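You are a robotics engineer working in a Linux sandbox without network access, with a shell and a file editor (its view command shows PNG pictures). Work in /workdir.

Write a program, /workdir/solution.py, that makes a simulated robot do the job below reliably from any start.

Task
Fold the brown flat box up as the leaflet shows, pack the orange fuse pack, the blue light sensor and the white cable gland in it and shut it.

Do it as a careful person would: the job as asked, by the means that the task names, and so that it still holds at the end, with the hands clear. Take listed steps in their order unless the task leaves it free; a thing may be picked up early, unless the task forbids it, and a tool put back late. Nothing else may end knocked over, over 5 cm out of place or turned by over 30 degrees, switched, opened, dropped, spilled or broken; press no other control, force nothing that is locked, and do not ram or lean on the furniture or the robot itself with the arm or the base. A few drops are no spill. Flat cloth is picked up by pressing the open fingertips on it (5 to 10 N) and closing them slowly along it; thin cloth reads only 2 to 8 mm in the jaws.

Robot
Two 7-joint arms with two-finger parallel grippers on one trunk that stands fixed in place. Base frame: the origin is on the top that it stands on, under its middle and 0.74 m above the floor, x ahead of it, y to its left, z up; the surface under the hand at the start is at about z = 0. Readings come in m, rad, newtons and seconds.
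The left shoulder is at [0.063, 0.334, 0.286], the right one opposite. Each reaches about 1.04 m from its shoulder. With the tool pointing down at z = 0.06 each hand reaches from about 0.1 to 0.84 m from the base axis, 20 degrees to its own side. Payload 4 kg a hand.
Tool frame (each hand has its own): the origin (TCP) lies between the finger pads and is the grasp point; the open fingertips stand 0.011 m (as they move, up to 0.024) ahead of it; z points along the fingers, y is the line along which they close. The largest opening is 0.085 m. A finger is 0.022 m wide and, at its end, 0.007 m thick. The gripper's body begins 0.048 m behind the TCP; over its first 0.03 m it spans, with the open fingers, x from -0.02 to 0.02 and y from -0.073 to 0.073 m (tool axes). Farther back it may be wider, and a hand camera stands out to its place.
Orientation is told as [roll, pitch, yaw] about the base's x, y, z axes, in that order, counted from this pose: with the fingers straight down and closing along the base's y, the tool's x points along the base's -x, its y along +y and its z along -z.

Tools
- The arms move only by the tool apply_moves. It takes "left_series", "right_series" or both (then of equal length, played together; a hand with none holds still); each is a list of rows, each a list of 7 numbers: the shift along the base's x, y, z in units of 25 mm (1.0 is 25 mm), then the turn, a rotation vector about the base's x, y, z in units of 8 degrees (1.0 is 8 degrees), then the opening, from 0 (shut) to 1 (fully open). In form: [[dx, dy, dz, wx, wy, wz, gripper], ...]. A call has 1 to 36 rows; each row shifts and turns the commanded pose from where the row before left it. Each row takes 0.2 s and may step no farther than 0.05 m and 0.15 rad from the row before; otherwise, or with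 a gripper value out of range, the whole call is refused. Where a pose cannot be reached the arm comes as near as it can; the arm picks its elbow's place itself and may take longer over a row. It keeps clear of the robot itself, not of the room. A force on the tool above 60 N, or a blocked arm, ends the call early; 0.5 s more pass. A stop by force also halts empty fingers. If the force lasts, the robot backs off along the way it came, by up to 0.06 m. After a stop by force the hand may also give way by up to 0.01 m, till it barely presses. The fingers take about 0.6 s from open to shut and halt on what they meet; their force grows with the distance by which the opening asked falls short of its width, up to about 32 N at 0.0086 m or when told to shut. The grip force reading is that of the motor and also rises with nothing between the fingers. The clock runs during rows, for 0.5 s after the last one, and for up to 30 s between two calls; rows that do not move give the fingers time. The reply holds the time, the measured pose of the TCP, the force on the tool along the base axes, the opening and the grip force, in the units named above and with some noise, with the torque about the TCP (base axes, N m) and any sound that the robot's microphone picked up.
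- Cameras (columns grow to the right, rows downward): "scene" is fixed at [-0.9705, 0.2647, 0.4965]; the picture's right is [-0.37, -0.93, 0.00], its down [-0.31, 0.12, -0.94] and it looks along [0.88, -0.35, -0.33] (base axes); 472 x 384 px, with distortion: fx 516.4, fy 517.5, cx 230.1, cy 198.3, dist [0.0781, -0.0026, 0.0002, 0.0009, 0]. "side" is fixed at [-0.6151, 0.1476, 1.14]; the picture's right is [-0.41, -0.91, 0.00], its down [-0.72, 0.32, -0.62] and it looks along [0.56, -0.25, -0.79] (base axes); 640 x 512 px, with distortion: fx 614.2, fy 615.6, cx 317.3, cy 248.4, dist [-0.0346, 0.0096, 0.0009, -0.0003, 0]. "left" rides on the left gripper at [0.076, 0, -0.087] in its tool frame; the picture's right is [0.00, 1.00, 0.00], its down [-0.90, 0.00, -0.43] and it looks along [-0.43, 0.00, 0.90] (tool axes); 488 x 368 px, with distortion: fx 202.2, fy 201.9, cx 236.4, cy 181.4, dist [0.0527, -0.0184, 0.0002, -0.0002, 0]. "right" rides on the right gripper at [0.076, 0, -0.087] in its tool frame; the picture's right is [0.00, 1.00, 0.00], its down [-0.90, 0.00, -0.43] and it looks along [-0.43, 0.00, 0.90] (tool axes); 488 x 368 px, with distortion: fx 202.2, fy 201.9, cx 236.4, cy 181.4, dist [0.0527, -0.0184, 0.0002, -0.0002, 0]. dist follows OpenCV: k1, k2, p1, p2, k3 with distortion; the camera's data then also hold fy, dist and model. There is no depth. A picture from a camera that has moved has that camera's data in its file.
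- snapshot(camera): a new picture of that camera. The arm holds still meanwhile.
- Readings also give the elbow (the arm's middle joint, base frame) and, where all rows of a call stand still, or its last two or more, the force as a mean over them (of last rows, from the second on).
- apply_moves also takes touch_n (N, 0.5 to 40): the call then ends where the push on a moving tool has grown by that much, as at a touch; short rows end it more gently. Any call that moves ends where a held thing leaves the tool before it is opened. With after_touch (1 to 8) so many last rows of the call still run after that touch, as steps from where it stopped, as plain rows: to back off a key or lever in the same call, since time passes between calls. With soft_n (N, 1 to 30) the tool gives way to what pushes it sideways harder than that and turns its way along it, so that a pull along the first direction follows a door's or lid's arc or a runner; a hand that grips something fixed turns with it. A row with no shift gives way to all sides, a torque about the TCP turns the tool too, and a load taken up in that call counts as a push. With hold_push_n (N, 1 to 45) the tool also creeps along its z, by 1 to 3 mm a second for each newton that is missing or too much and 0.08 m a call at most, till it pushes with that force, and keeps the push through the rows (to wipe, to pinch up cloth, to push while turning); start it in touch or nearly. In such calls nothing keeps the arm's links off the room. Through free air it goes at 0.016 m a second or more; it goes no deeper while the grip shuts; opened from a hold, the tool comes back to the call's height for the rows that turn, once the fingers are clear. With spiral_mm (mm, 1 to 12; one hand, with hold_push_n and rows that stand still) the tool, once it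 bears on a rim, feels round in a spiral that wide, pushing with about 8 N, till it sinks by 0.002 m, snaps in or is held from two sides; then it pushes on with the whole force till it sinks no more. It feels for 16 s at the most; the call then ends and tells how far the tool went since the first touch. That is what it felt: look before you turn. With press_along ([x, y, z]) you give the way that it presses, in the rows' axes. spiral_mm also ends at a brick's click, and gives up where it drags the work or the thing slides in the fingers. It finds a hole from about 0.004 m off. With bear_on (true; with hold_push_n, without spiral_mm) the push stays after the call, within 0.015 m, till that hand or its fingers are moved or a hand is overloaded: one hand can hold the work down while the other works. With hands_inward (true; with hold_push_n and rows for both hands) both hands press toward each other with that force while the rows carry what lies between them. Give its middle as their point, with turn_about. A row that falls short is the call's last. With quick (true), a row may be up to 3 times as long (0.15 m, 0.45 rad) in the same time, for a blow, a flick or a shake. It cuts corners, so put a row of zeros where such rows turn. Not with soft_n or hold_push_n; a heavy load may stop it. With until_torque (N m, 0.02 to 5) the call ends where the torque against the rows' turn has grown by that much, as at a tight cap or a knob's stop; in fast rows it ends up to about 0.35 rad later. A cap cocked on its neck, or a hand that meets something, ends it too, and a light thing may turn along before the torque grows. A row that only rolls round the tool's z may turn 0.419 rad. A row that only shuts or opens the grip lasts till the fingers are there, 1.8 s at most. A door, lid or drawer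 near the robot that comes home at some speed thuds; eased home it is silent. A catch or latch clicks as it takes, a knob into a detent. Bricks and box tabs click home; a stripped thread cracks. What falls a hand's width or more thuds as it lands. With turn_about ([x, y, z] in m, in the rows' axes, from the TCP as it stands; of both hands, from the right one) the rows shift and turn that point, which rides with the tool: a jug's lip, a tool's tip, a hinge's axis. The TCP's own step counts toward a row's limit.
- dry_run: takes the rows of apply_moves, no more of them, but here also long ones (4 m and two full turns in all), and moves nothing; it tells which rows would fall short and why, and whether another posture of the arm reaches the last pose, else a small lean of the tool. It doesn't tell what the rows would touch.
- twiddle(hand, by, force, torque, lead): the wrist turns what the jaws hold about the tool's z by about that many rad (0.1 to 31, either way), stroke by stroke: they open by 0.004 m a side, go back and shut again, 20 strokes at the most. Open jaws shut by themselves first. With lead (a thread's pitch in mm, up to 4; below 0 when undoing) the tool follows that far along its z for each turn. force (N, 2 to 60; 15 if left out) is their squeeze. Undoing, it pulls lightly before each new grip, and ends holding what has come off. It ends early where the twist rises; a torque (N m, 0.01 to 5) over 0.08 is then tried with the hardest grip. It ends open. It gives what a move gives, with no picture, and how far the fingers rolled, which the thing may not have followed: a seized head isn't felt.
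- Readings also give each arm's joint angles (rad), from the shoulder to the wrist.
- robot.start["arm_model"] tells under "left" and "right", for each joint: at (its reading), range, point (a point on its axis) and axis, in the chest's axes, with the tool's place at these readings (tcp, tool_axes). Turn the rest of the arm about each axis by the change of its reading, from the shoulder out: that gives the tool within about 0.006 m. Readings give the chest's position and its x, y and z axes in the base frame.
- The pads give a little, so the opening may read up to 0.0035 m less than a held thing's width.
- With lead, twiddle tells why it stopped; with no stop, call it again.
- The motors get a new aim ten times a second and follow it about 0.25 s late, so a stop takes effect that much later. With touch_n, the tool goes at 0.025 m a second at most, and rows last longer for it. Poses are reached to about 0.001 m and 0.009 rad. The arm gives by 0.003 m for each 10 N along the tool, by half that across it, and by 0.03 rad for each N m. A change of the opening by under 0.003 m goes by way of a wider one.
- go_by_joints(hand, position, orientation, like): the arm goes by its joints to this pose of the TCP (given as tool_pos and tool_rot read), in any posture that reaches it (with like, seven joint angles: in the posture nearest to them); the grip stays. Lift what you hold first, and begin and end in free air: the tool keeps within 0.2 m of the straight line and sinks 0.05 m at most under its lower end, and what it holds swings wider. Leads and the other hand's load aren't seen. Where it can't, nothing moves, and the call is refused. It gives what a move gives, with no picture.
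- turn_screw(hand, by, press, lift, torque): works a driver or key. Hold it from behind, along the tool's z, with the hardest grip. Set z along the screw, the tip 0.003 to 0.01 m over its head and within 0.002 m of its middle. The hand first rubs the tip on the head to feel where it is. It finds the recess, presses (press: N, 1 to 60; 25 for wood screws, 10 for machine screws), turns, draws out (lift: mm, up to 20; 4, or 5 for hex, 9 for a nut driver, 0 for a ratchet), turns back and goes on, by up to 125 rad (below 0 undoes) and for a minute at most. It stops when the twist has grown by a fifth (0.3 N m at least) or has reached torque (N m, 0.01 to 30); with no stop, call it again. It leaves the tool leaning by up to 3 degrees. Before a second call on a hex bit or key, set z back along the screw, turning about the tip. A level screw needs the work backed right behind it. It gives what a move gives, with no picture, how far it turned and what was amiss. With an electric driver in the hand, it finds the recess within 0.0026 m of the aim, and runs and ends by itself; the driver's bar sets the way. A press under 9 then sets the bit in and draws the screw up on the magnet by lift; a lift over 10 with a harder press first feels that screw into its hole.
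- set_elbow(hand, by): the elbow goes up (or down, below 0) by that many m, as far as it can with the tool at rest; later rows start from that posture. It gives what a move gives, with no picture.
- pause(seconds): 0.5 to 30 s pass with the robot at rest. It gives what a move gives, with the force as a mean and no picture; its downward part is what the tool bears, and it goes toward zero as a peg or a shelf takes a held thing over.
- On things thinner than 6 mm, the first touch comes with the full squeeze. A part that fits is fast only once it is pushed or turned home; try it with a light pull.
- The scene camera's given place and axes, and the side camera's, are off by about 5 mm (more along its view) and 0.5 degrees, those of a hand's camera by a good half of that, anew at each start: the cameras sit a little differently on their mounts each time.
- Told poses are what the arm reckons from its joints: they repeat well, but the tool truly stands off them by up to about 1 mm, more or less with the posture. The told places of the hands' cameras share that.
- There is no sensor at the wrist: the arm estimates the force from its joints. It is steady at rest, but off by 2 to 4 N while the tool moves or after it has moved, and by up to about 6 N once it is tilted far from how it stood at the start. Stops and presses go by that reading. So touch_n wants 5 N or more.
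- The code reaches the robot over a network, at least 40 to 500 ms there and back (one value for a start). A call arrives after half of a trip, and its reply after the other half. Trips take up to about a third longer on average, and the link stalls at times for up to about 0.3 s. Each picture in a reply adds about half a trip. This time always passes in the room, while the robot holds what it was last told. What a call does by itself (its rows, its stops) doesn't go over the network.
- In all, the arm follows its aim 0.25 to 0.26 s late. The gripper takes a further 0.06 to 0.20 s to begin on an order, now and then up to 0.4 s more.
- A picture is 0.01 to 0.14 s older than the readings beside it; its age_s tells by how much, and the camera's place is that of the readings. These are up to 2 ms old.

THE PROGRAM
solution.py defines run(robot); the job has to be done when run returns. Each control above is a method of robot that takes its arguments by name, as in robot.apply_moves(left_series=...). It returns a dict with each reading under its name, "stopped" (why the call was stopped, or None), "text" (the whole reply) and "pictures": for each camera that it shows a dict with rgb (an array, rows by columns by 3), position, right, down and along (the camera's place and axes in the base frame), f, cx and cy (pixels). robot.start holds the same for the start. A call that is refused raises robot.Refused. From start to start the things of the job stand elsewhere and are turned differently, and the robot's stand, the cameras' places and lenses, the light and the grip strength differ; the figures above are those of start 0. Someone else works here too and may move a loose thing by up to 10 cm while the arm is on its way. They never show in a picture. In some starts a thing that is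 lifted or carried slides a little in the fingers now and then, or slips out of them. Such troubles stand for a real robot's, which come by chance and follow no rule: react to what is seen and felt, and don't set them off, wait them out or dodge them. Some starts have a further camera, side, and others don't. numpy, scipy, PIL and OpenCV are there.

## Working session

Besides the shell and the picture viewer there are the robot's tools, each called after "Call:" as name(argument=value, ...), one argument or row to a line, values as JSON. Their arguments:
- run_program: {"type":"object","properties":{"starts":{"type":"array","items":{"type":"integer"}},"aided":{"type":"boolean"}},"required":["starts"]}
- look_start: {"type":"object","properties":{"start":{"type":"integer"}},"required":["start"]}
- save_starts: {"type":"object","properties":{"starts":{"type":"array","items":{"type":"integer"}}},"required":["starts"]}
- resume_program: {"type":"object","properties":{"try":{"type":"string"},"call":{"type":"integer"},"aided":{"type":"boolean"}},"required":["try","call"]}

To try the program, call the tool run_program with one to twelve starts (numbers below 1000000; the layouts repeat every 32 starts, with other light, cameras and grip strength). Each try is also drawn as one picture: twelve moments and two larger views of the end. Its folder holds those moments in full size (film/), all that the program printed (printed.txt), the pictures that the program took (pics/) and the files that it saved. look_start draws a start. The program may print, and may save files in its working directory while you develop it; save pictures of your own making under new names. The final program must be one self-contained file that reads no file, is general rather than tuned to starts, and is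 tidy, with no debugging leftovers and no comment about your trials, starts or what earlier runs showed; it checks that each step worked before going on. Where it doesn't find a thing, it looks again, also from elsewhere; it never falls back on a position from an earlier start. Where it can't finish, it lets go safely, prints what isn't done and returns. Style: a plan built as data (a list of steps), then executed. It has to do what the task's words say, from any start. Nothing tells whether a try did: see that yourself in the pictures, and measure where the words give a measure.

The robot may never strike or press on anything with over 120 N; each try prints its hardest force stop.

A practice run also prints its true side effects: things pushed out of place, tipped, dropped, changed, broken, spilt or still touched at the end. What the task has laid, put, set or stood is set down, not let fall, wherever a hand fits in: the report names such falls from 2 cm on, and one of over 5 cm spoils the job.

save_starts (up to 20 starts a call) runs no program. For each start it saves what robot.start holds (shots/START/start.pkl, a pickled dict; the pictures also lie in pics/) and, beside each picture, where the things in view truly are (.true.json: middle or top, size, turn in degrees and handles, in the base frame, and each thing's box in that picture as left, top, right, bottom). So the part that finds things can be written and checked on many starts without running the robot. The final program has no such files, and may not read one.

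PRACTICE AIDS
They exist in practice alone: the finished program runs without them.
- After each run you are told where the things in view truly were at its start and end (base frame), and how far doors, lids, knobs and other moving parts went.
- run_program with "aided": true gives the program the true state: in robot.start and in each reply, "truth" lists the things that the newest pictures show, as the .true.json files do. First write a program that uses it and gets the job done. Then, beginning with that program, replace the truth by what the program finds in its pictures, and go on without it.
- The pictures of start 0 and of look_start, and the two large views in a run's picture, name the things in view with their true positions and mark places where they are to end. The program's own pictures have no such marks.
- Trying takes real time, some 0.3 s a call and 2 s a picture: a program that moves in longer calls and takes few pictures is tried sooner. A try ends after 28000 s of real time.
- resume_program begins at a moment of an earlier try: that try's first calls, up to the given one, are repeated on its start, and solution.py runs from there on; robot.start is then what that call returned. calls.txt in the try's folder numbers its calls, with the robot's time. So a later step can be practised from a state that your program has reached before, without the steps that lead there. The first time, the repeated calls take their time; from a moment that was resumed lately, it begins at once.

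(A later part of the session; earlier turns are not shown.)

View /workdir/pics/s.png

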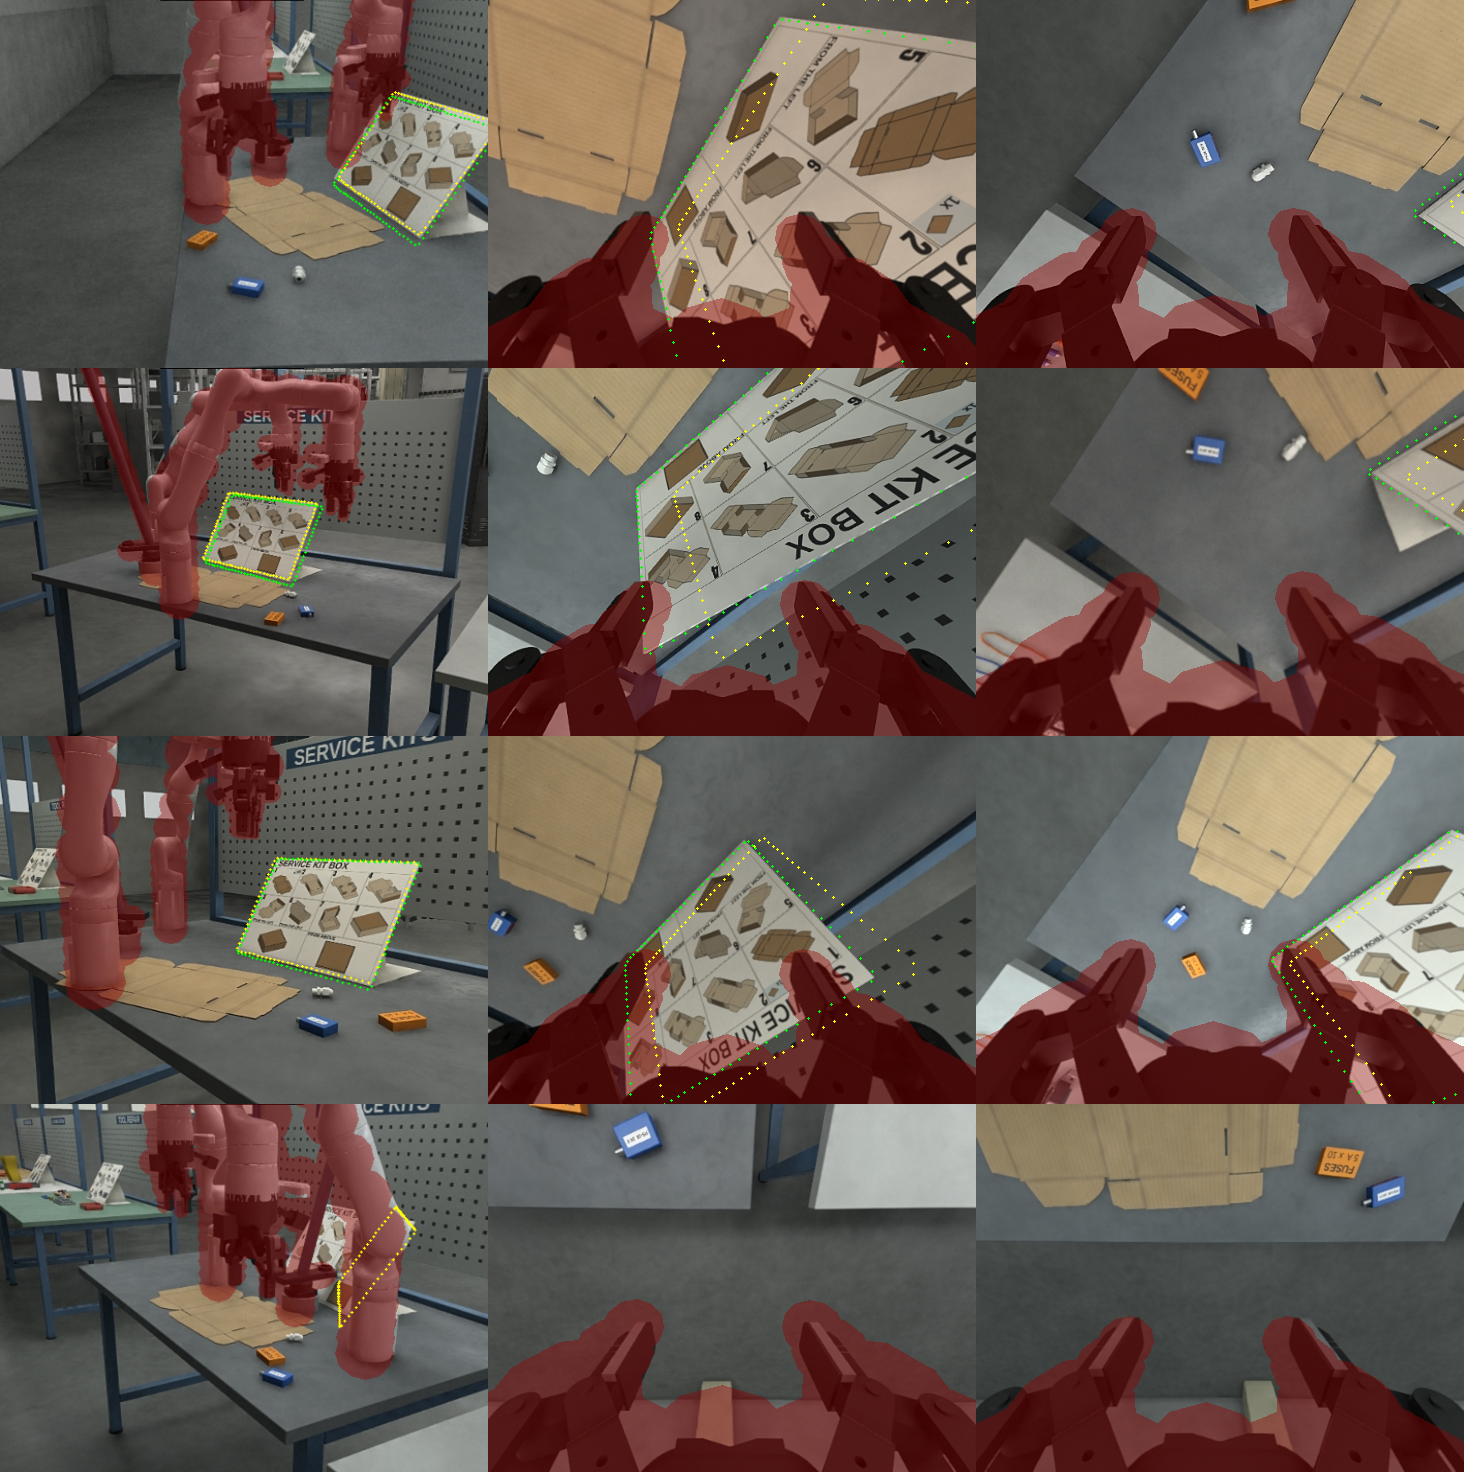

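```bash
cd /workdir; for r in 023 024 025 026 027 028 029 030 031 032 033 034; do echo "== $r"; sed -n '/def run/,$p' runs/${r}_start14/solution.py | tail -n +2 | cut -c1-220; done; for r in 023 024 028 031 032; do echo "== $r"; grep -v '^    ' runs/${r}_start14/log.txt | sed -e 's/L[SF]=[^ ]* //g; s/R[SF]=[^ ]* //g; s/ box .*//' | cut -c1-150; done
```

```text
== 023
    d=start(robot,'022',35)
    ears2(d); d.boxframe(); press(d,'left',(0,0,28),np.array([1,1,0.])); front1(d); d.snap('side',0); d.snap('right',0)
== 024
    d=start(robot,'022',35)
    ears2(d); d.boxframe(); press(d,'left',(0,0,28),np.array([1,1,0.])); front1(d); d.snap('side',0); d.snap('right',0)
== 025
    d=start(robot,'024',86); h='right'
    ks=('fw','wt','iw','LF','RF','LS','RS')
    S=lambda tag,*w,v=0.006: st(d,h,tag,w,ks,v=v)
    T=lambda *a: BT(d,*a)
    enter(d,h,[T(-205,5,35,0),T(-92,35,35,0),T(-83,17,0,10)],0.08)
    d.path(h,[T(-205,40,35,0)]); d.snap(h,0); d.snap('side',0)
    S('low',T(-205,6,35,0),T(-180,6,35,0))
    S('in',T(-160,8,35,0))
    S('in',T(-135,18,35,0))
    S('in',T(-110,30,35,0))
    S('up',T(-90,35,35,0)); wait(d,3,*ks); d.snap('side',0); d.snap('left',0)
    S('open',T(-105,38,35,10),T(-115,44,35,35))
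    S('over',T(-100,46,35,35))
    S('over',T(-84,45,35,35)); d.snap('side',0); d.snap('left',0)
    A=lambda ph,r=35: (-74.8+r*sin(ph)-1.5*cos(ph),52.5+r*cos(ph)+1.5*sin(ph))
    S('90',AB(d,A(90),(-84,35)))
    S('112',AB(d,A(112),(-84,29))); d.snap('side',0); d.snap('left',0)
    S('135',AB(d,A(135),(-84,22)))
    S('160',AB(d,A(160),(-84,18)))
    S('180',AB(d,A(180),(-83,17.5)))
    S('pinch',T(-80,17.5,0,3)); wait(d,2,*ks); d.snap('side',0); d.snap('left',0)
    S('rel',T(-92,17.5,0,28),T(-92,80,0,28),v=0.02); d.snap('side',0); d.snap('right',0)
== 026
    d=start(robot,'024',84); front2(d); front3(d)
== 027
    d=start(robot,'026',91); front2b(d); front3b(d)
== 028
    d=start(robot,'027',103); front3c(d)
== 029
    d=start(robot,'026',91); curl(d); front4(d)
== 030
    d=start(robot,'029',123); h='right'
    S=lambda tag,*w,v=0.006: st(d,h,tag,w,KF,v=v)
    print(d.last['right_gripper_width'],d.last['right_grip_force'],d.last['right_joint angles'])
    p,R,g=d.cmd[h]
    for k in (3,6,9,12):
        S(f'down{k}',(p+[0,0,-k/1000],R,g),v=0.002); print(d.last['right_gripper_width'],d.last['right_grip_force'])
    S('tight',(p+[0,0,-12/1000],R,0));print(d.last['right_gripper_width'],d.last['right_grip_force'])
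    for k in (15,18,21):
        S(f'down{k}',(p+[0,0,-k/1000],R,0),v=0.002); print(d.last['right_gripper_width'],d.last['right_grip_force'])
    d.snap('side',0)
    S('open',(p+[0,0,0],R,0.03)); S('up',(p+[0,0,0.08],R,0.03)); d.snap('right',0)
== 031
    d=start(robot,'030',125); h='left'
    S=lambda tag,*w,v=0.006: st(d,h,tag,w,KF,v=v)
    u=np.array([0.8,0.6,0]); R=Rx(lean(-u,30),u)
    p,R0_,g=d.cmd[h]
    S('up',(d.pose(h)[0]+[0,0,0.003],R0_,g)); S('up',(d.pose(h)[0]+[0,0,0.07],R0_,g),v=0.02)
    P=lambda z: at(d,(62,-77,z),R,0,(11,0,0))
    S('over',P(75),v=0.02); d.snap('side',0)
    for z in (56,50,44,38,32,26,20):
        S(f'z{z}',P(z),v=0.002)
        if d.force(h)[2]>45: break
    d.snap('left',0)
    S('up',P(75),v=0.02)
    h='right';p,R,g=d.cmd[h]
    S('open',(p+[0,0,0],R,0.03)); S('up',(p+[0,0,0.08],R,0.03)); d.snap('right',0)
== 032
    d=start(robot,'029',111); roll(d,give=6)
== 033
    d=start(robot,'029',111); roll2(d,give=5)
== 034
    d=start(robot,'033',129); h='right'
    S=lambda tag,*w,v=0.006: st(d,h,tag,w,KF,v=v)
    d.go('left',d.pose('left')[0]+[0,0,0.004],v=0.01); d.go('left',d.cmd['left'][0]+[-0.05,0.1,0.12])
    d.snap('right',0); d.boxframe()
    R=Rx(-Z,-X)
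    S('over',at(d,(0,-78,70),R),v=0.02)
    for z in (52,46,41,37): S(f'z{z}',at(d,(0,-78,z),R),v=0.003)
    S('up',at(d,(0,-78,75),R,0),at(d,(0,-78,75),R,35),v=0.02)
    S('down',at(d,(0,-78,25),R,35),v=0.02); S('grip',at(d,(0,-78,25),R,0))
    p,Q,g=d.cmd[h]
    S('carry',(p+d.B@[0.03,-0.12,0.002],rot(Z,4)@Q,0),v=0.01); p,Q,g=d.cmd[h]
    S('open',(p,Q,0.035)); S('up',(p+[0,0,0.1],Q,0.035),v=0.03); d.snap('right',0); d.snap('side',0); d.boxframe()
    wings(d)
== 023
   enter left margin 0.64 psi 10.0 [ 1.29  0.76  0.25  1.47  2.42 -0.4   0.76]
   enter right margin 0.12 psi 0.0 [-1.12  0.38  0.    2.35 -0.23  1.   -1.02]
#47 45 tip [-81.3 118.5  14.6] e [-1.9  2.4  0.7] F [-9.8  2.6  0.9] o [ 6. -2. 12.] LB=18.4
#48 90 tip [-58.6  96.6  15. ] e [-0.9  4.1  1. ] F [-7.4  5.9  5.1] o [ 5. -4. 10.] LB=19.6
#49 135 tip [-65.1  53.6  14.5] e [-0.1  2.5  0.5] F [-3.1  2.1  2.5] o [ 4. -5.  9.] LB=21.7
#50 wait 5 LB=21.1
#51 rel tip [-67.4 108.7  90.5] e [-0.   1.1  0.6] F [ 1.1 -0.1  2.9] o [ 5. -1. 11.] LB=13.7
   enter right margin 0.42 psi 0.0 [-0.85  0.48 -0.    1.88 -0.12  1.04 -1.49]
#56 45 tip [ -79.  -115.9   13.6] e [ 0.2  0.1 -0.4] F [-0.8 -0.2  1. ] o [ 4. -1. 12.]
#57 90 tip [-58.9 -95.8  14.4] e [-1.4 -3.3  0.4] F [-4.6 -6.6  1.4] o [ 4.  1. 12.]
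#58 135 tip [-64.5 -50.6  14. ] e [0.4 0.4 0. ] F [ 0.1 -1.8  1.9] o [ 5.  1. 13.]
#59 wait 5
#60 rel tip [ -67.  -107.4   90.4] e [0.3 0.4 0.4] F [ 0.4 -0.   0.8] o [ 4. -2. 12.]
   enter right margin 0.68 psi 0.0 [-0.2   0.69  0.    1.48 -0.08  1.24 -2.21]
#65 45 tip [  79.3 -116.2   14.1] e [ 0.  -0.2  0.1] F [-0.4 -0.7  1.7] o [ 4. -2. 12.]
#66 90 tip [ 57.4 -93.1  14.8] e [-0.1 -0.7  0.8] F [-2.7 -2.2  2.4] o [ 3. -2. 12.]
#67 135 tip [ 65.2 -51.2  14. ] e [ 0.4 -0.2  0. ] F [-0.6 -2.   2.2] o [ 4. -2. 12.]
#68 wait 5
#69 rel tip [  67.4 -108.2   90.2] e [ 0.1 -0.5  0.2] F [-0.2 -2.7  1.6] o [ 3. -2. 12.]
71 LB=13.6 RB=84.5 fw=0.1 wt=-0.0 iw=-0.0 bw=0.1 lid=-0.1 flap=0.0? LW=0.1? RW=0.1?
   enter right margin 0.55 psi 0.0 [-0.39  0.66 -0.    1.55  0.    0.94 -0.38]
#79 low tip [  -0.2 -188.9   -0.2] e [-0.3 -6.5  2. ] F [ -0.2 -12.7   1.1] o [ 2.  1. 27.] fw=0.1 wt=0.0 iw=0.0
#80 q6 tip [  -0.5 -186.8   15.7] e [-0.5 -5.8  1.7] F [ -0.1 -10.1   2. ] o [ 2.  2. 27.] fw=2.1 wt=7.2 iw=6.5
#81 q12 tip [  -0.6 -180.8   30.6] e [-0.7 -4.2  1. ] F [-0.  -9.2  1.1] o [ 2.  2. 27.] fw=2.1 wt=17.0 iw=14.0
#82 q18 tip [  -0.6 -170.6   43.9] e [-0.6 -0.9 -0.3] F [-0.5 -3.4 -0.1] o [ 2.  2. 27.] fw=2.1 wt=33.7 iw=14.0
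#83 q24 tip [   0.5 -160.1   57.7] e [0.5 0.6 0.3] F [-0.2 -1.6  0.1] o [ 2.  2. 27.] fw=0.4 wt=12.0 iw=-1.3
#84 wait 3 fw=0.4 wt=12.0 iw=-1.3
#85 rel tip [  -0.6 -199.3   61.7] e [-0.6  0.7  0.1] F [-0.9 -1.2  0.3] o [ 2.  2. 27.] fw=0.4 wt=12.0 iw=-1.3
== 024
   enter left margin 0.64 psi 10.0 [ 1.29  0.76  0.25  1.47  2.42 -0.4   0.76]
   enter right margin 0.05 psi 0.0 [-1.08  0.32  0.    2.41 -0.21  0.97  0.46]
#48 20 tip [-93.  129.8  16.3] e [-0.5 -0.   0.4] F [-0.7 -0.3  1.7] o [ 1.  1. 14.] LB=22.3
#49 45 tip [-74.9 125.4  23.8] e [ 0.3  0.3 -0.1] F [-0.2  0.7  0.9] o [ 1.  1. 14.] LB=45.0
#50 90 tip [-52.   99.4  33.9] e [-0.2  0.3 -0. ] F [-1.1 -0.   2.6] o [ 1.  0. 14.] LB=91.0
#51 135 tip [-57.6  55.1  37. ] e [-0.4  0.1  1.1] F [-0.2 -0.4  1.3] o [ 1.  1. 14.] LB=141.8
#52 wait 5 LB=141.7
#53 rel tip [-61.4 115.   90.2] e [-1.1  0.4  0.3] F [-0.1  0.5  0.2] o [ 1.  1. 14.] LB=82.5
   enter right margin 0.42 psi 0.0 [-0.85  0.48 -0.    1.88 -0.12  1.04 -1.49]
#58 45 tip [ -79.4 -116.3   14.3] e [-0.1 -0.3  0.3] F [-1.9 -2.3  1.7] o [ 1.  0. 14.]
#59 90 tip [-57.3 -92.7  14.1] e [ 0.2 -0.5  0.1] F [-0.2 -1.3 -0.2] o [ 1.  0. 14.]
#60 135 tip [-64.6 -50.6  14.1] e [0.2 0.3 0.1] F [-0.4 -2.6  2. ] o [ 1.  0. 14.]
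#61 wait 5
#62 rel tip [ -66.9 -107.3   90.6] e [0.4 0.5 0.6] F [-0.2 -1.9  0. ] o [ 1.  1. 14.]
   enter right margin 0.68 psi 0.0 [-0.2   0.69  0.    1.48 -0.08  1.24 -2.21]
#67 45 tip [  79.5 -116.5   14. ] e [ 0.3 -0.4  0. ] F [ 1.  -0.8 -0.7] o [ 1.  1. 14.]
#68 90 tip [ 57.2 -92.7  14.3] e [-0.3 -0.3  0.3] F [-2.2 -2.4  1. ] o [ 1.  1. 14.]
#69 135 tip [ 64.8 -51.3  14.4] e [ 0.1 -0.3  0.4] F [-0.8 -2.9  1.5] o [ 1.  1. 14.]
#70 wait 5
#71 rel tip [  67.5 -107.6   90. ] e [0.2 0.1 0. ] F [-0.2 -0.4  1.2] o [ 1.  1. 14.]
73 LB=82.4 RB=84.9 fw=0.0 wt=-0.0 iw=-0.0 bw=0.1 lid=-0.1 flap=0.0? LW=0.0? RW=0.0?
   enter right margin 0.4 psi 0.0 [-0.5   0.57 -0.    1.72 -0.    0.85 -0.36]
#80 low tip [  -0.3 -187.9   -0.3] e [-0.3 -5.5  1.9] F [-2.  -9.6  3.5] o [ 2.  2. 26.] fw=0.0 wt=-0.0 iw=-0.0
#81 q6 tip [  -0.8 -186.1   15.4] e [-0.8 -5.2  1.4] F [-1.8 -8.9  1.8] o [ 2.  2. 27.] fw=5.0 wt=3.9 iw=3.4
#82 q12 tip [  -1.  -181.7   31.4] e [-1.1 -5.1  1.8] F [  0.3 -10.2   2.1] o [ 2.  2. 27.] fw=8.9 wt=9.2 iw=8.4
#83 q18 tip [  -1.1 -174.6   46. ] e [-1.1 -4.6  1.9] F [-2.3 -9.2  3.2] o [ 2.  3. 27.] fw=13.4 wt=13.6 iw=12.5
#84 q24 tip [  -1.  -164.6   59.5] e [-1.  -3.7  2.2] F [-1.8 -6.9  4. ] o [ 3.  3. 27.] fw=18.0 wt=21.1 iw=14.0
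#85 wait 3 fw=18.0 wt=21.1 iw=14.0
#86 rel tip [  -0.7 -200.3   61.8] e [-0.7 -0.3  0.2] F [ 0.6 -1.3  1.9] o [ 2.  3. 27.] fw=3.4 wt=6.4 iw=-0.6
== 028
#104 (55, 28) tip [  -0.  -140.9   64.5] e [-0.1 -0.1 -0.1] F [-0.9 -0.4 -0.5] o [ 1.  2. 26.] fw=54.5 wt=25.2 iw=1.5
#105 (68, 42) tip [   0.5 -111.9   69.5] e [ 0.5 -0.1  0.3] F [ 0.9 -1.4  0.3] o [ 1.  2. 26.] fw=72.3 wt=26.3 iw=1.5
#106 (78, 62) tip [ -0.2 -85.5  61.7] e [-0.2 -0.   0.3] F [ 0.2 -2.2  2.9] o [ 2.  2. 26.] fw=88.7 wt=32.3 iw=3.3
#107 80 tip [ -0.1 -69.9  56.7] e [-0.1 -1.5  0.8] F [ 0.5 -3.6  4.8] o [ 1.  2. 26.] fw=94.0 wt=47.0 iw=8.5
#108 95 tip [ -0.1 -68.   52.3] e [-0.2 -1.   3.1] F [-0.9 -3.2  9.4] o [ 2.  3. 27.] fw=93.9 wt=59.5 iw=11.0
#109 110 tip [ -0.  -67.9  51.3] e [-0.1 -1.4  9.4] F [-2.3 -1.4 20.6] o [ 2.  3. 25.] fw=93.6 wt=62.2 iw=15.0
#110 125 tip [ -0.1 -66.8  51.3] e [-0.1 -0.2 16.7] F [-2.6  1.2 40.2] o [ 1.  2. 25.] fw=93.2 wt=58.1 iw=25.5
== 031
#126 up tip [30.2 36.  10.2] e [-0.3 -0.2 -0.6] F [ 1.   0.4 -0.9] o [-1. -3.  3.] fw=90.4 wt=61.1 iw=118.4
#127 up tip [30.4 35.9 79.9] e [ 0.2 -0.1 -0.3] F [1.4 0.1 0.8] o [ 0. -2.  5.] fw=90.4 wt=61.3 iw=118.3
#128 over tip [ 54.4 -82.3  80.7] e [0.  0.4 0.2] F [-1.6  3.2  0.2] o [-2. -4.  2.] fw=90.4 wt=61.7 iw=117.9
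#130 z56 tip [ 53.7 -82.7  61.3] e [-0.7  0.1 -0.2] F [0.2 0.7 0.4] o [-1. -3.  6.] fw=90.4 wt=62.4 iw=117.3
#131 z50 tip [ 54.4 -84.1  59.1] e [ 0.1 -1.2  3.5] F [-0.1 -0.   3.9] o [-0. -4.  6.] fw=90.4 wt=62.5 iw=117.2
#132 z44 tip [ 54.3 -85.9  57.4] e [ 0.  -2.9  7.8] F [-0.3 -0.4  7.7] o [-0. -3.  4.] fw=90.4 wt=62.7 iw=117.0
#133 z38 tip [ 54.2 -87.8  53.5] e [-0.1 -4.6  9.8] F [-1.2 -4.   7.3] o [-1.  1.  7.] fw=90.4 wt=62.8 iw=116.9
#134 z32 tip [ 54.3 -87.6  52.2] e [-0.  -4.5 14.5] F [ 0.8 -0.7 12.8] o [-0. -1.  6.] fw=90.3 wt=63.0 iw=116.7
#135 z26 tip [ 54.1 -89.3  50.4] e [-0.1 -6.1 18.6] F [ 0.3 -5.8 14.5] o [-0.  0.  5.] fw=90.4 wt=63.1 iw=116.6
#136 z20 tip [ 54.1 -89.8  50. ] e [-0.1 -6.6 24.2] F [ 1.9  0.6 20.6] o [-1.  1.  4.] fw=90.3 wt=63.3 iw=116.4
#138 up tip [ 55.3 -82.9  80.7] e [ 0.8 -0.2  0.2] F [ 0.9  1.8 -0.9] o [-2. -4.  3.] fw=90.3 wt=63.6 iw=116.2
#139 open tip [  0.4 -73.8  11.7] e [0.2 4.7 0. ] F [-0.9 -3.8  2.2] o [ 2.  3. -1.] fw=88.0 wt=61.7 iw=92.8
#140 up tip [ -0.1 -74.2  93.6] e [-0.1  4.4  1.9] F [-4.6 -1.7  7.6] o [ 2. -1. -5.] fw=57.6 wt=42.4 iw=69.3
== 032
#112 66 tip [  0.3 -62.3  61.7] e [ 0.3 -0.8  0.5] F [-1.2 -2.6  1.1] o [ 2.  3. 26.] fw=90.8 wt=58.2 iw=1.0
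#113 80 tip [  0.6 -59.7  56.4] e [ 0.5 -0.3  0.8] F [ 1.2 -3.6  3.4] o [ 2.  3. 26.] fw=90.7 wt=65.9 iw=3.2
#114 92 tip [  0.2 -60.   51.5] e [ 0.2 -1.8  2.2] F [-0.7 -3.6  5.6] o [ 2.  3. 25.] fw=91.2 wt=69.5 iw=10.8
   !! stopped in row 2 (right hand): the held thing left the tool; the commanded pose is now the measured one ['stopped in row 2 (right hand): the hel
#115 105 tip [ -0.  -59.8  45.9] e [0. 0. 0.] F [-1.  -2.5  3.8] o [0. 2. 0.] fw=90.3 wt=84.1 iw=8.6
#116 118 tip [ -0.  -60.   38.2] e [ 0.  -0.8  2.4] F [0.5 0.1 9.9] o [-0.  1.  1.] fw=90.7 wt=88.3 iw=20.3
   !! stopped in row 1 (right hand): the held thing left the tool; the commanded pose is now the measured one ['stopped in row 1 (right hand): the hel
#117 130 tip [  0.4 -63.9  32.5] e [0. 0. 0.] F [-0.5 -0.9  2.2] o [0. 1. 0.] fw=90.4 wt=97.2 iw=27.8
#118 145 tip [  0.8 -69.   27.1] e [ 0.7 -4.2  4.1] F [-1.3 -5.2 11.1] o [0. 1. 1.] fw=90.5 wt=98.5 iw=48.8
#119 160 tip [  1.  -70.1  25. ] e [ 0.9 -1.9  6.2] F [-1.9 -1.7 18.9] o [0. 1. 0.] fw=90.5 wt=97.1 iw=60.1
   !! None ['right hand out of reach, approached as far as the arm can: row 2 (row 2: joint 4 at its end (1 is at the shoulder); short by 0.002 m and 
#120 175 tip [  1.  -71.5  27. ] e [0. 0. 0.] F [-3.  -1.1 29.5] o [1. 1. 0.] fw=90.5 wt=96.5 iw=61.0
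#121 pinch tip [  1.1 -73.9  23.5] e [1.2 4.4 7.6] F [-0.7  9.5 45.1] o [1. 1. 0.] fw=88.8 wt=94.0 iw=66.7
#122 wait 2 fw=88.8 wt=93.1 iw=68.1
0.0195
#124 rel tip [ -1.1 -78.2  70.5] e [-1.   0.8 -9.6] F [-0.9 -0.8  1.5] o [-0.  0.  2.] fw=51.7 wt=65.7 iw=39.4
```

```bash
cd /workdir && ls && cat build && wc -l src/*.py && cat src/1_geometry.py
```

```text
__pycache__
build
dev.py
kin.py
lastlog
lay.py
main.py
mech.py
pics
runs
sheet
shots
solution.py
src
stages.py
start0
t1.py
t2.py
t3.py
t4.py
tab.py
tv.py
vis.py
#!/bin/bash
cd /workdir; cat src/[0-9]*.py > main.py
  189 src/1_geometry.py
  126 src/2_arms.py
  332 src/3_vision.py
  647 total
"""Folds the flat box, packs the fuse pack, the light sensor and the cable gland into it and shuts it.

Lengths are in mm, angles in degrees, joint angles in rad. A "place" is (x, y, yaw) on the bench.
The box frame has its origin under the middle of the floor, the front wall at -y and the lid at +y.
The job is the list PLAN at the end of this file.
"""
import itertools
from dataclasses import dataclass, field
from typing import Callable, NamedTuple

import cv2
import numpy as np
from scipy.spatial.transform import Rotation

X, Y, Z = np.eye(3)


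class Trouble(Exception):
    """A step could not be done as planned."""


# ---------------------------------------------------------------- geometry

def sin(angle):
    return np.sin(np.radians(angle))


def cos(angle):
    return np.cos(np.radians(angle))


def norm(v):
    return np.linalg.norm(v, axis=-1)


def unit(v):
    v = np.asarray(v, float)
    return v / np.maximum(norm(v), 1e-9)[..., None]


def wrap(angle):
    return (angle + 180) % 360 - 180


def grid(*axes):
    """All combinations of the values on the axes, one to a row."""
    return np.stack(np.meshgrid(*axes, indexing="ij"), -1).reshape(-1, len(axes)).astype(float)


def turn(axis, angle):
    return cv2.Rodrigues(unit(axis) * np.radians(angle))[0]


def about(axis, rad):
    """Rotations about the y (1) or z (2) axis, for an array of angles."""
    i, j = (axis + 1) % 3, (axis + 2) % 3
    R = np.zeros(np.shape(rad) + (3, 3))
    R[..., axis, axis] = 1
    R[..., i, i] = R[..., j, j] = np.cos(rad)
    R[..., j, i] = np.sin(rad)
    R[..., i, j] = -R[..., j, i]
    return R


def spin(yaw):
    return about(2, np.radians(yaw))


def rotvec(R):
    return Rotation.from_matrix(R.reshape(-1, 3, 3)).as_rotvec().reshape(R.shape[:-1])


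def to_world(place, points):
    """Points (n, 3) of a frame that stands at a place (3) or at many places (..., 3)."""
    place = np.asarray(place, float)
    return points @ spin(-place[..., 2]) + (place * [1, 1, 0])[..., None, :]


def to_local(place, points):
    place = np.asarray(place, float)
    return (points - place * [1, 1, 0]) @ spin(place[2])


def rim(corners, step):
    """Points along the edges of a closed polygon, each with its edge's direction."""
    points, ways = [], []
    for a, b in zip(corners, np.roll(corners, -1, 0)):
        n = max(1, int(norm(b - a) / step))
        points.append(a + np.outer((np.arange(n) + 0.5) / n, b - a))
        ways.append(np.tile(unit(b - a), (n, 1)))
    return np.vstack(points), np.vstack(ways)


# ---------------------------------------------------------------- the things

CARD = 3.0
WALL_TOP = 54.0
BENCH_HALF = np.array([650.0, 360.0])
LEAFLET_FACE = np.array([[-210, -96.5, 0], [210, -96.5, 0], [210, 56, 265], [-210, 56, 265]])
LEAFLET = np.vstack([LEAFLET_FACE, [[-210, 96.5, 0], [210, 96.5, 0]]])
PARTS = {"orange fuse pack": (62, 38, 17), "blue light sensor": (62, 37, 18), "white cable gland": (38, 20, 23)}


class Panel:
    """A convex piece of the blank, hinged to its parent along its first edge."""

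    def __init__(self, parent, outline):
        corners = np.c_[np.array(outline, float), np.full(len(outline), CARD / 2)]
        self.parent, self.corners = parent, corners
        winding = np.sign(np.cross(corners[1] - corners[0], corners[2] - corners[1])[2])
        edges = unit(np.roll(corners, -1, 0) - corners) * winding
        self.axis = edges[0]
        self.normals = np.vstack([np.cross(edges, Z), Z, -Z])
        self.offsets = np.r_[(self.normals[:-2] * corners).sum(1), CARD, 0]
        self.rim, ways = rim(corners, 7)
        self.outward = np.cross(ways * winding, Z)
        self.on_hinge = np.abs((self.rim - corners[0]) @ self.normals[0]) < 0.1
        low, high = corners.min(0), corners.max(0)
        inner = grid(np.arange(low[0] + 11, high[0], 22), np.arange(low[1] + 11, high[1], 22), [CARD / 2])
        self.inner = inner[(inner @ self.normals.T < self.offsets).all(1)]


def blank():
    def strip(parent, half, start, end):
        return Panel(parent, [(-half, start), (half, start), (half, end), (-half, end)])

    panels = {
        "floor": strip(None, 96.5, -81.6, 81.6),
        "front wall": strip("floor", 98, -81.6, -132.6),
        "wall top": strip("front wall", 97, -132.6, -139.4),
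        "inner wall": strip("wall top", 93, -139.4, -188.5),
        "back wall": strip("floor", 98, 81.6, 132.4),
        "lid": strip("back wall", 92.2, 132.4, 285.2),
        "flap": Panel("lid", [(-88, 285.2), (88, 285.2), (76, 329), (-76, 329)]),
    }
    wing = np.array([(92.2, 279), (92.2, 137), (108, 144), (121, 155), (131, 169), (136, 185), (136, 261)])
    ear = np.array([(99.5, 78.2), (146, 78.2), (146, 117.2), (136, 136.7), (99.5, 136.7)])
    side = np.array([(96.5, -78.2), (96.5, 78.2), (148, 78.2), (148, -78.2)])
    for name, sx in SIDES.items():
        panels[f"{name} side"] = Panel("floor", side * [sx, 1])
        panels[f"{name} wing"] = Panel("lid", wing * [sx, 1])
        for end, sy in ENDS.items():
            panels[f"{name} {end} ear"] = Panel(f"{name} side", ear * [sx, sy])
    return panels


SIDES = {"left": -1, "right": 1}
ENDS = {"front": -1, "back": 1}
PANELS = blank()


def fold(angles, place=(0, 0, 0)):
    """For each panel the rotation and shift that take its flat points to where they are."""
    frames = {"floor": (spin(place[2]), np.array([place[0], place[1], 0.0]))}
    for name, panel in PANELS.items():
        if panel.parent:
            R, t = frames[panel.parent]
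            if angles.get(name):
                Q = turn(panel.axis, angles[name])
                R, t = R @ Q, t + R @ (panel.corners[0] - Q @ panel.corners[0])
            frames[name] = R, t
    return frames


def card_points(angles, names=PANELS):
    """Points all over the named panels, in the box frame."""
    frames = fold(angles)
    return np.vstack([np.vstack([PANELS[n].rim[::2], PANELS[n].corners, PANELS[n].inner]) @ frames[n][0].T
                      + frames[n][1] for n in names])


def branch(name):
    """A panel and all that hang on it."""
    return [name] + [n for child, panel in PANELS.items() if panel.parent == name for n in branch(child)]


def cast(origin, rays, frames, names=PANELS):
    """The number of the first panel that each ray meets (-1 for none) and how far away it is."""
    label, depth = np.full(len(rays), -1), np.full(len(rays), np.inf)
    for i, (name, panel) in enumerate(PANELS.items()):
        if name in names:
            R, t = frames[name]
            slope = (panel.normals @ R.T) @ rays.T
            slope[np.abs(slope) < 1e-9] = 1e-9
            reach = (panel.offsets - panel.normals @ R.T @ (origin - t))[:, None] / slope
            enter = np.where(slope < 0, reach, 0).max(0)
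            hit = (enter < np.where(slope > 0, reach, np.inf).min(0)) & (enter < depth)
            label[hit], depth[hit] = i, enter[hit]
    return label, depth
```

```bash
cd /workdir && cat src/2_arms.py
```

```text
# ---------------------------------------------------------------- the arms

HANDS = ("left", "right")
OTHER = {"left": "right", "right": "left"}
UPPER_ARM, FOREARM, WRIST_TO_TCP = 420.8, 314.4, 309.5
SHOULDER = {"left": np.array([60, 330, 285.8]), "right": np.array([60, -330, 285.8])}
JOINT_SIGN = {"left": np.array([-1, 1, 1, 1, 1, 1, 1]), "right": np.array([1, 1, -1, 1, -1, 1, -1])}
JOINT_LOW = np.array([-3.054, -2.199, -3.054, 0.035, -3.054, -2.042, -3.054])
JOINT_HIGH = np.array([3.054, 2.199, 3.054, 2.531, 3.054, 2.042, 3.054])
FLANGE = np.diag([-1.0, -1, 1])
TOOL_DOWN = np.diag([-1.0, 1, -1])
OPEN = 85.0
CAMERA_AT = np.array([76.0, 0, -87])
MAST = [((0, 0, 0), (0, 0, 40), 50), ((-85, 0, 90), (30, 0, 90), 36), ((0, 0, 100), (-190, 0, 820), 24),
        ((-190, -40, 860), (-190, 40, 860), 110)]
COLUMN = {hand: (SHOULDER[hand] * [1, 1, 0], SHOULDER[hand], 56) for hand in HANDS}


class Pose(NamedTuple):
    """Where the TCP is, the tool's axes, and the opening."""
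    point: np.ndarray
    axes: np.ndarray
    opening: float

    def at(self, place):
        return Pose(to_world(place, self.point[None])[0], spin(place[2]) @ self.axes, self.opening)

    def shifted(self, by):
        return self._replace(point=self.point + by)


def tip_ahead(opening):
    """How far the fingertips stand ahead of the TCP."""
    return np.sqrt(57.5 ** 2 - (37 - (OPEN - opening) / 2) ** 2) - 33


def tip_at(point, axes, opening=0.0, offset=(0, 0, 0)):
    """The pose that puts the middle of the fingertips, or a tool point that far from it, at a point."""
    return Pose(np.asarray(point, float) - axes @ (offset + Z * tip_ahead(opening)), axes, float(opening))


def tip_of(pose, offset=(0, 0, 0)):
    return pose.point + pose.axes @ (offset + Z * tip_ahead(pose.opening))


def facing(camera):
    """Tool axes with the fingers straight down and the camera on the given side."""
    camera = unit(camera)
    return np.array([camera, np.cross(-Z, camera), -Z]).T


def lean(toward, angle):
    """The rotation that tips an upright hand's wrist toward a level direction."""
    return turn(np.cross(Z, toward), angle)


def hand_balls(opening):
    """Balls (x, y, z, radius) in the tool frame that hold the hand; the first four are the pads."""
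    half, tip = opening / 2, tip_ahead(opening)
    fingers = [(half + 2, tip - 9, 10), (half + 3, tip - 26, 11), (half * 0.8 + 14, tip - 48, 16),
               (half * 0.45 + 28, -40, 17), (half * 0.2 + 44, -60, 19), (28, -66, 22)]
    balls = [(0, side * y, z, r) for y, z, r in fingers for side in (-1, 1)]
    balls += [(0, 0, -62, 20), (0, 0, -108, 42), (0, 0, -145, 43), (84, 0, -100, 25), (56, 0, -108, 18),
              (-40, 0, -102, 23), (62, -25, -165, 25), (62, 25, -165, 25), (0, 0, -195, 45), (0, 0, -250, 47)]
    return np.array(balls, float)


def links(hand, q):
    """Elbow, wrist, TCP, tool axes and the joints' axes for joint angles (..., 7)."""
    angles = q * JOINT_SIGN[hand]
    R, axes, ahead = np.eye(3), [], []
    for i in range(7):
        R = R @ about(2 - i % 2, angles[..., i])
        axes.append(R[..., 2 - i % 2] * JOINT_SIGN[hand][i])
        ahead.append(R[..., 2])
    elbow = SHOULDER[hand] + UPPER_ARM * ahead[1]
    wrist = elbow + FOREARM * ahead[3]
    return elbow, wrist, wrist + WRIST_TO_TCP * ahead[5], R @ FLANGE, np.stack(axes, -2)


def elbow_for(hand, wrist, swing):
    """The elbow for a wrist point, swung by so many degrees from its highest place."""
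    reach = np.clip(norm(wrist - SHOULDER[hand]), 110, UPPER_ARM + FOREARM - 0.01)[..., None]
    way = unit(wrist - SHOULDER[hand])
    along = (UPPER_ARM ** 2 - FOREARM ** 2 + reach ** 2) / (2 * reach)
    up = unit(Z - way * way[..., 2:])
    swing = np.asarray(swing, float)[..., None]
    out = cos(swing) * up + sin(swing) * np.cross(way, up)
    return SHOULDER[hand] + along * way + np.sqrt(np.maximum(UPPER_ARM ** 2 - along ** 2, 0)) * out


def postures(hand, pose, swings=np.arange(-75, 76, 15)):
    """Joint angles that reach a pose, for each swing of the elbow and both ways of the wrist."""
    wrist = pose.point - WRIST_TO_TCP * pose.axes[:, 2]
    swing, flip = grid(swings, (1, -1)).T
    elbow = elbow_for(hand, wrist, swing)
    upper, fore = unit(elbow - SHOULDER[hand]), unit(wrist - elbow)

    def aim(v, sign=1):
        return np.arctan2(sign * v[:, 1], sign * v[:, 0]), sign * np.arccos(np.clip(v[:, 2], -1, 1))

    t1, t2 = aim(upper)
    R = about(2, t1) @ about(1, t2)
    t3, t4 = aim(np.einsum("nji,nj->ni", R, fore))
    rest = np.swapaxes(R @ about(2, t3) @ about(1, t4), 1, 2) @ pose.axes @ FLANGE
    t5, t6 = aim(rest[..., 2], flip)
    t7 = np.arctan2(flip * rest[:, 2, 1], -flip * rest[:, 2, 0])
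    return np.stack([t1, t2, t3, t4, t5, t6, t7], -1) * JOINT_SIGN[hand]


def arm_balls(hand, elbow, wrist):
    """Balls along the upper arm and the forearm."""
    upper = SHOULDER[hand] + (elbow - SHOULDER[hand])[..., None, :] * np.linspace(0.2, 1, 5)[:, None]
    fore = elbow[..., None, :] + (wrist - elbow)[..., None, :] * np.linspace(0.25, 1, 4)[:, None]
    return np.concatenate([upper, fore], -2), np.array([54, 48, 46, 54, 60, 50, 44, 48, 54.0])


def body_balls(hand, q, opening):
    """Centres (..., n, 3) and radii of the balls that hold the hand and the arm."""
    elbow, wrist, tcp, axes, _ = links(hand, q)
    balls = hand_balls(opening)
    centres, radii = arm_balls(hand, elbow, wrist)
    palm = tcp[..., None, :] + balls[:, :3] @ np.swapaxes(axes, -1, -2)
    return np.concatenate([palm, centres], -2), np.r_[balls[:, 3], radii]
```

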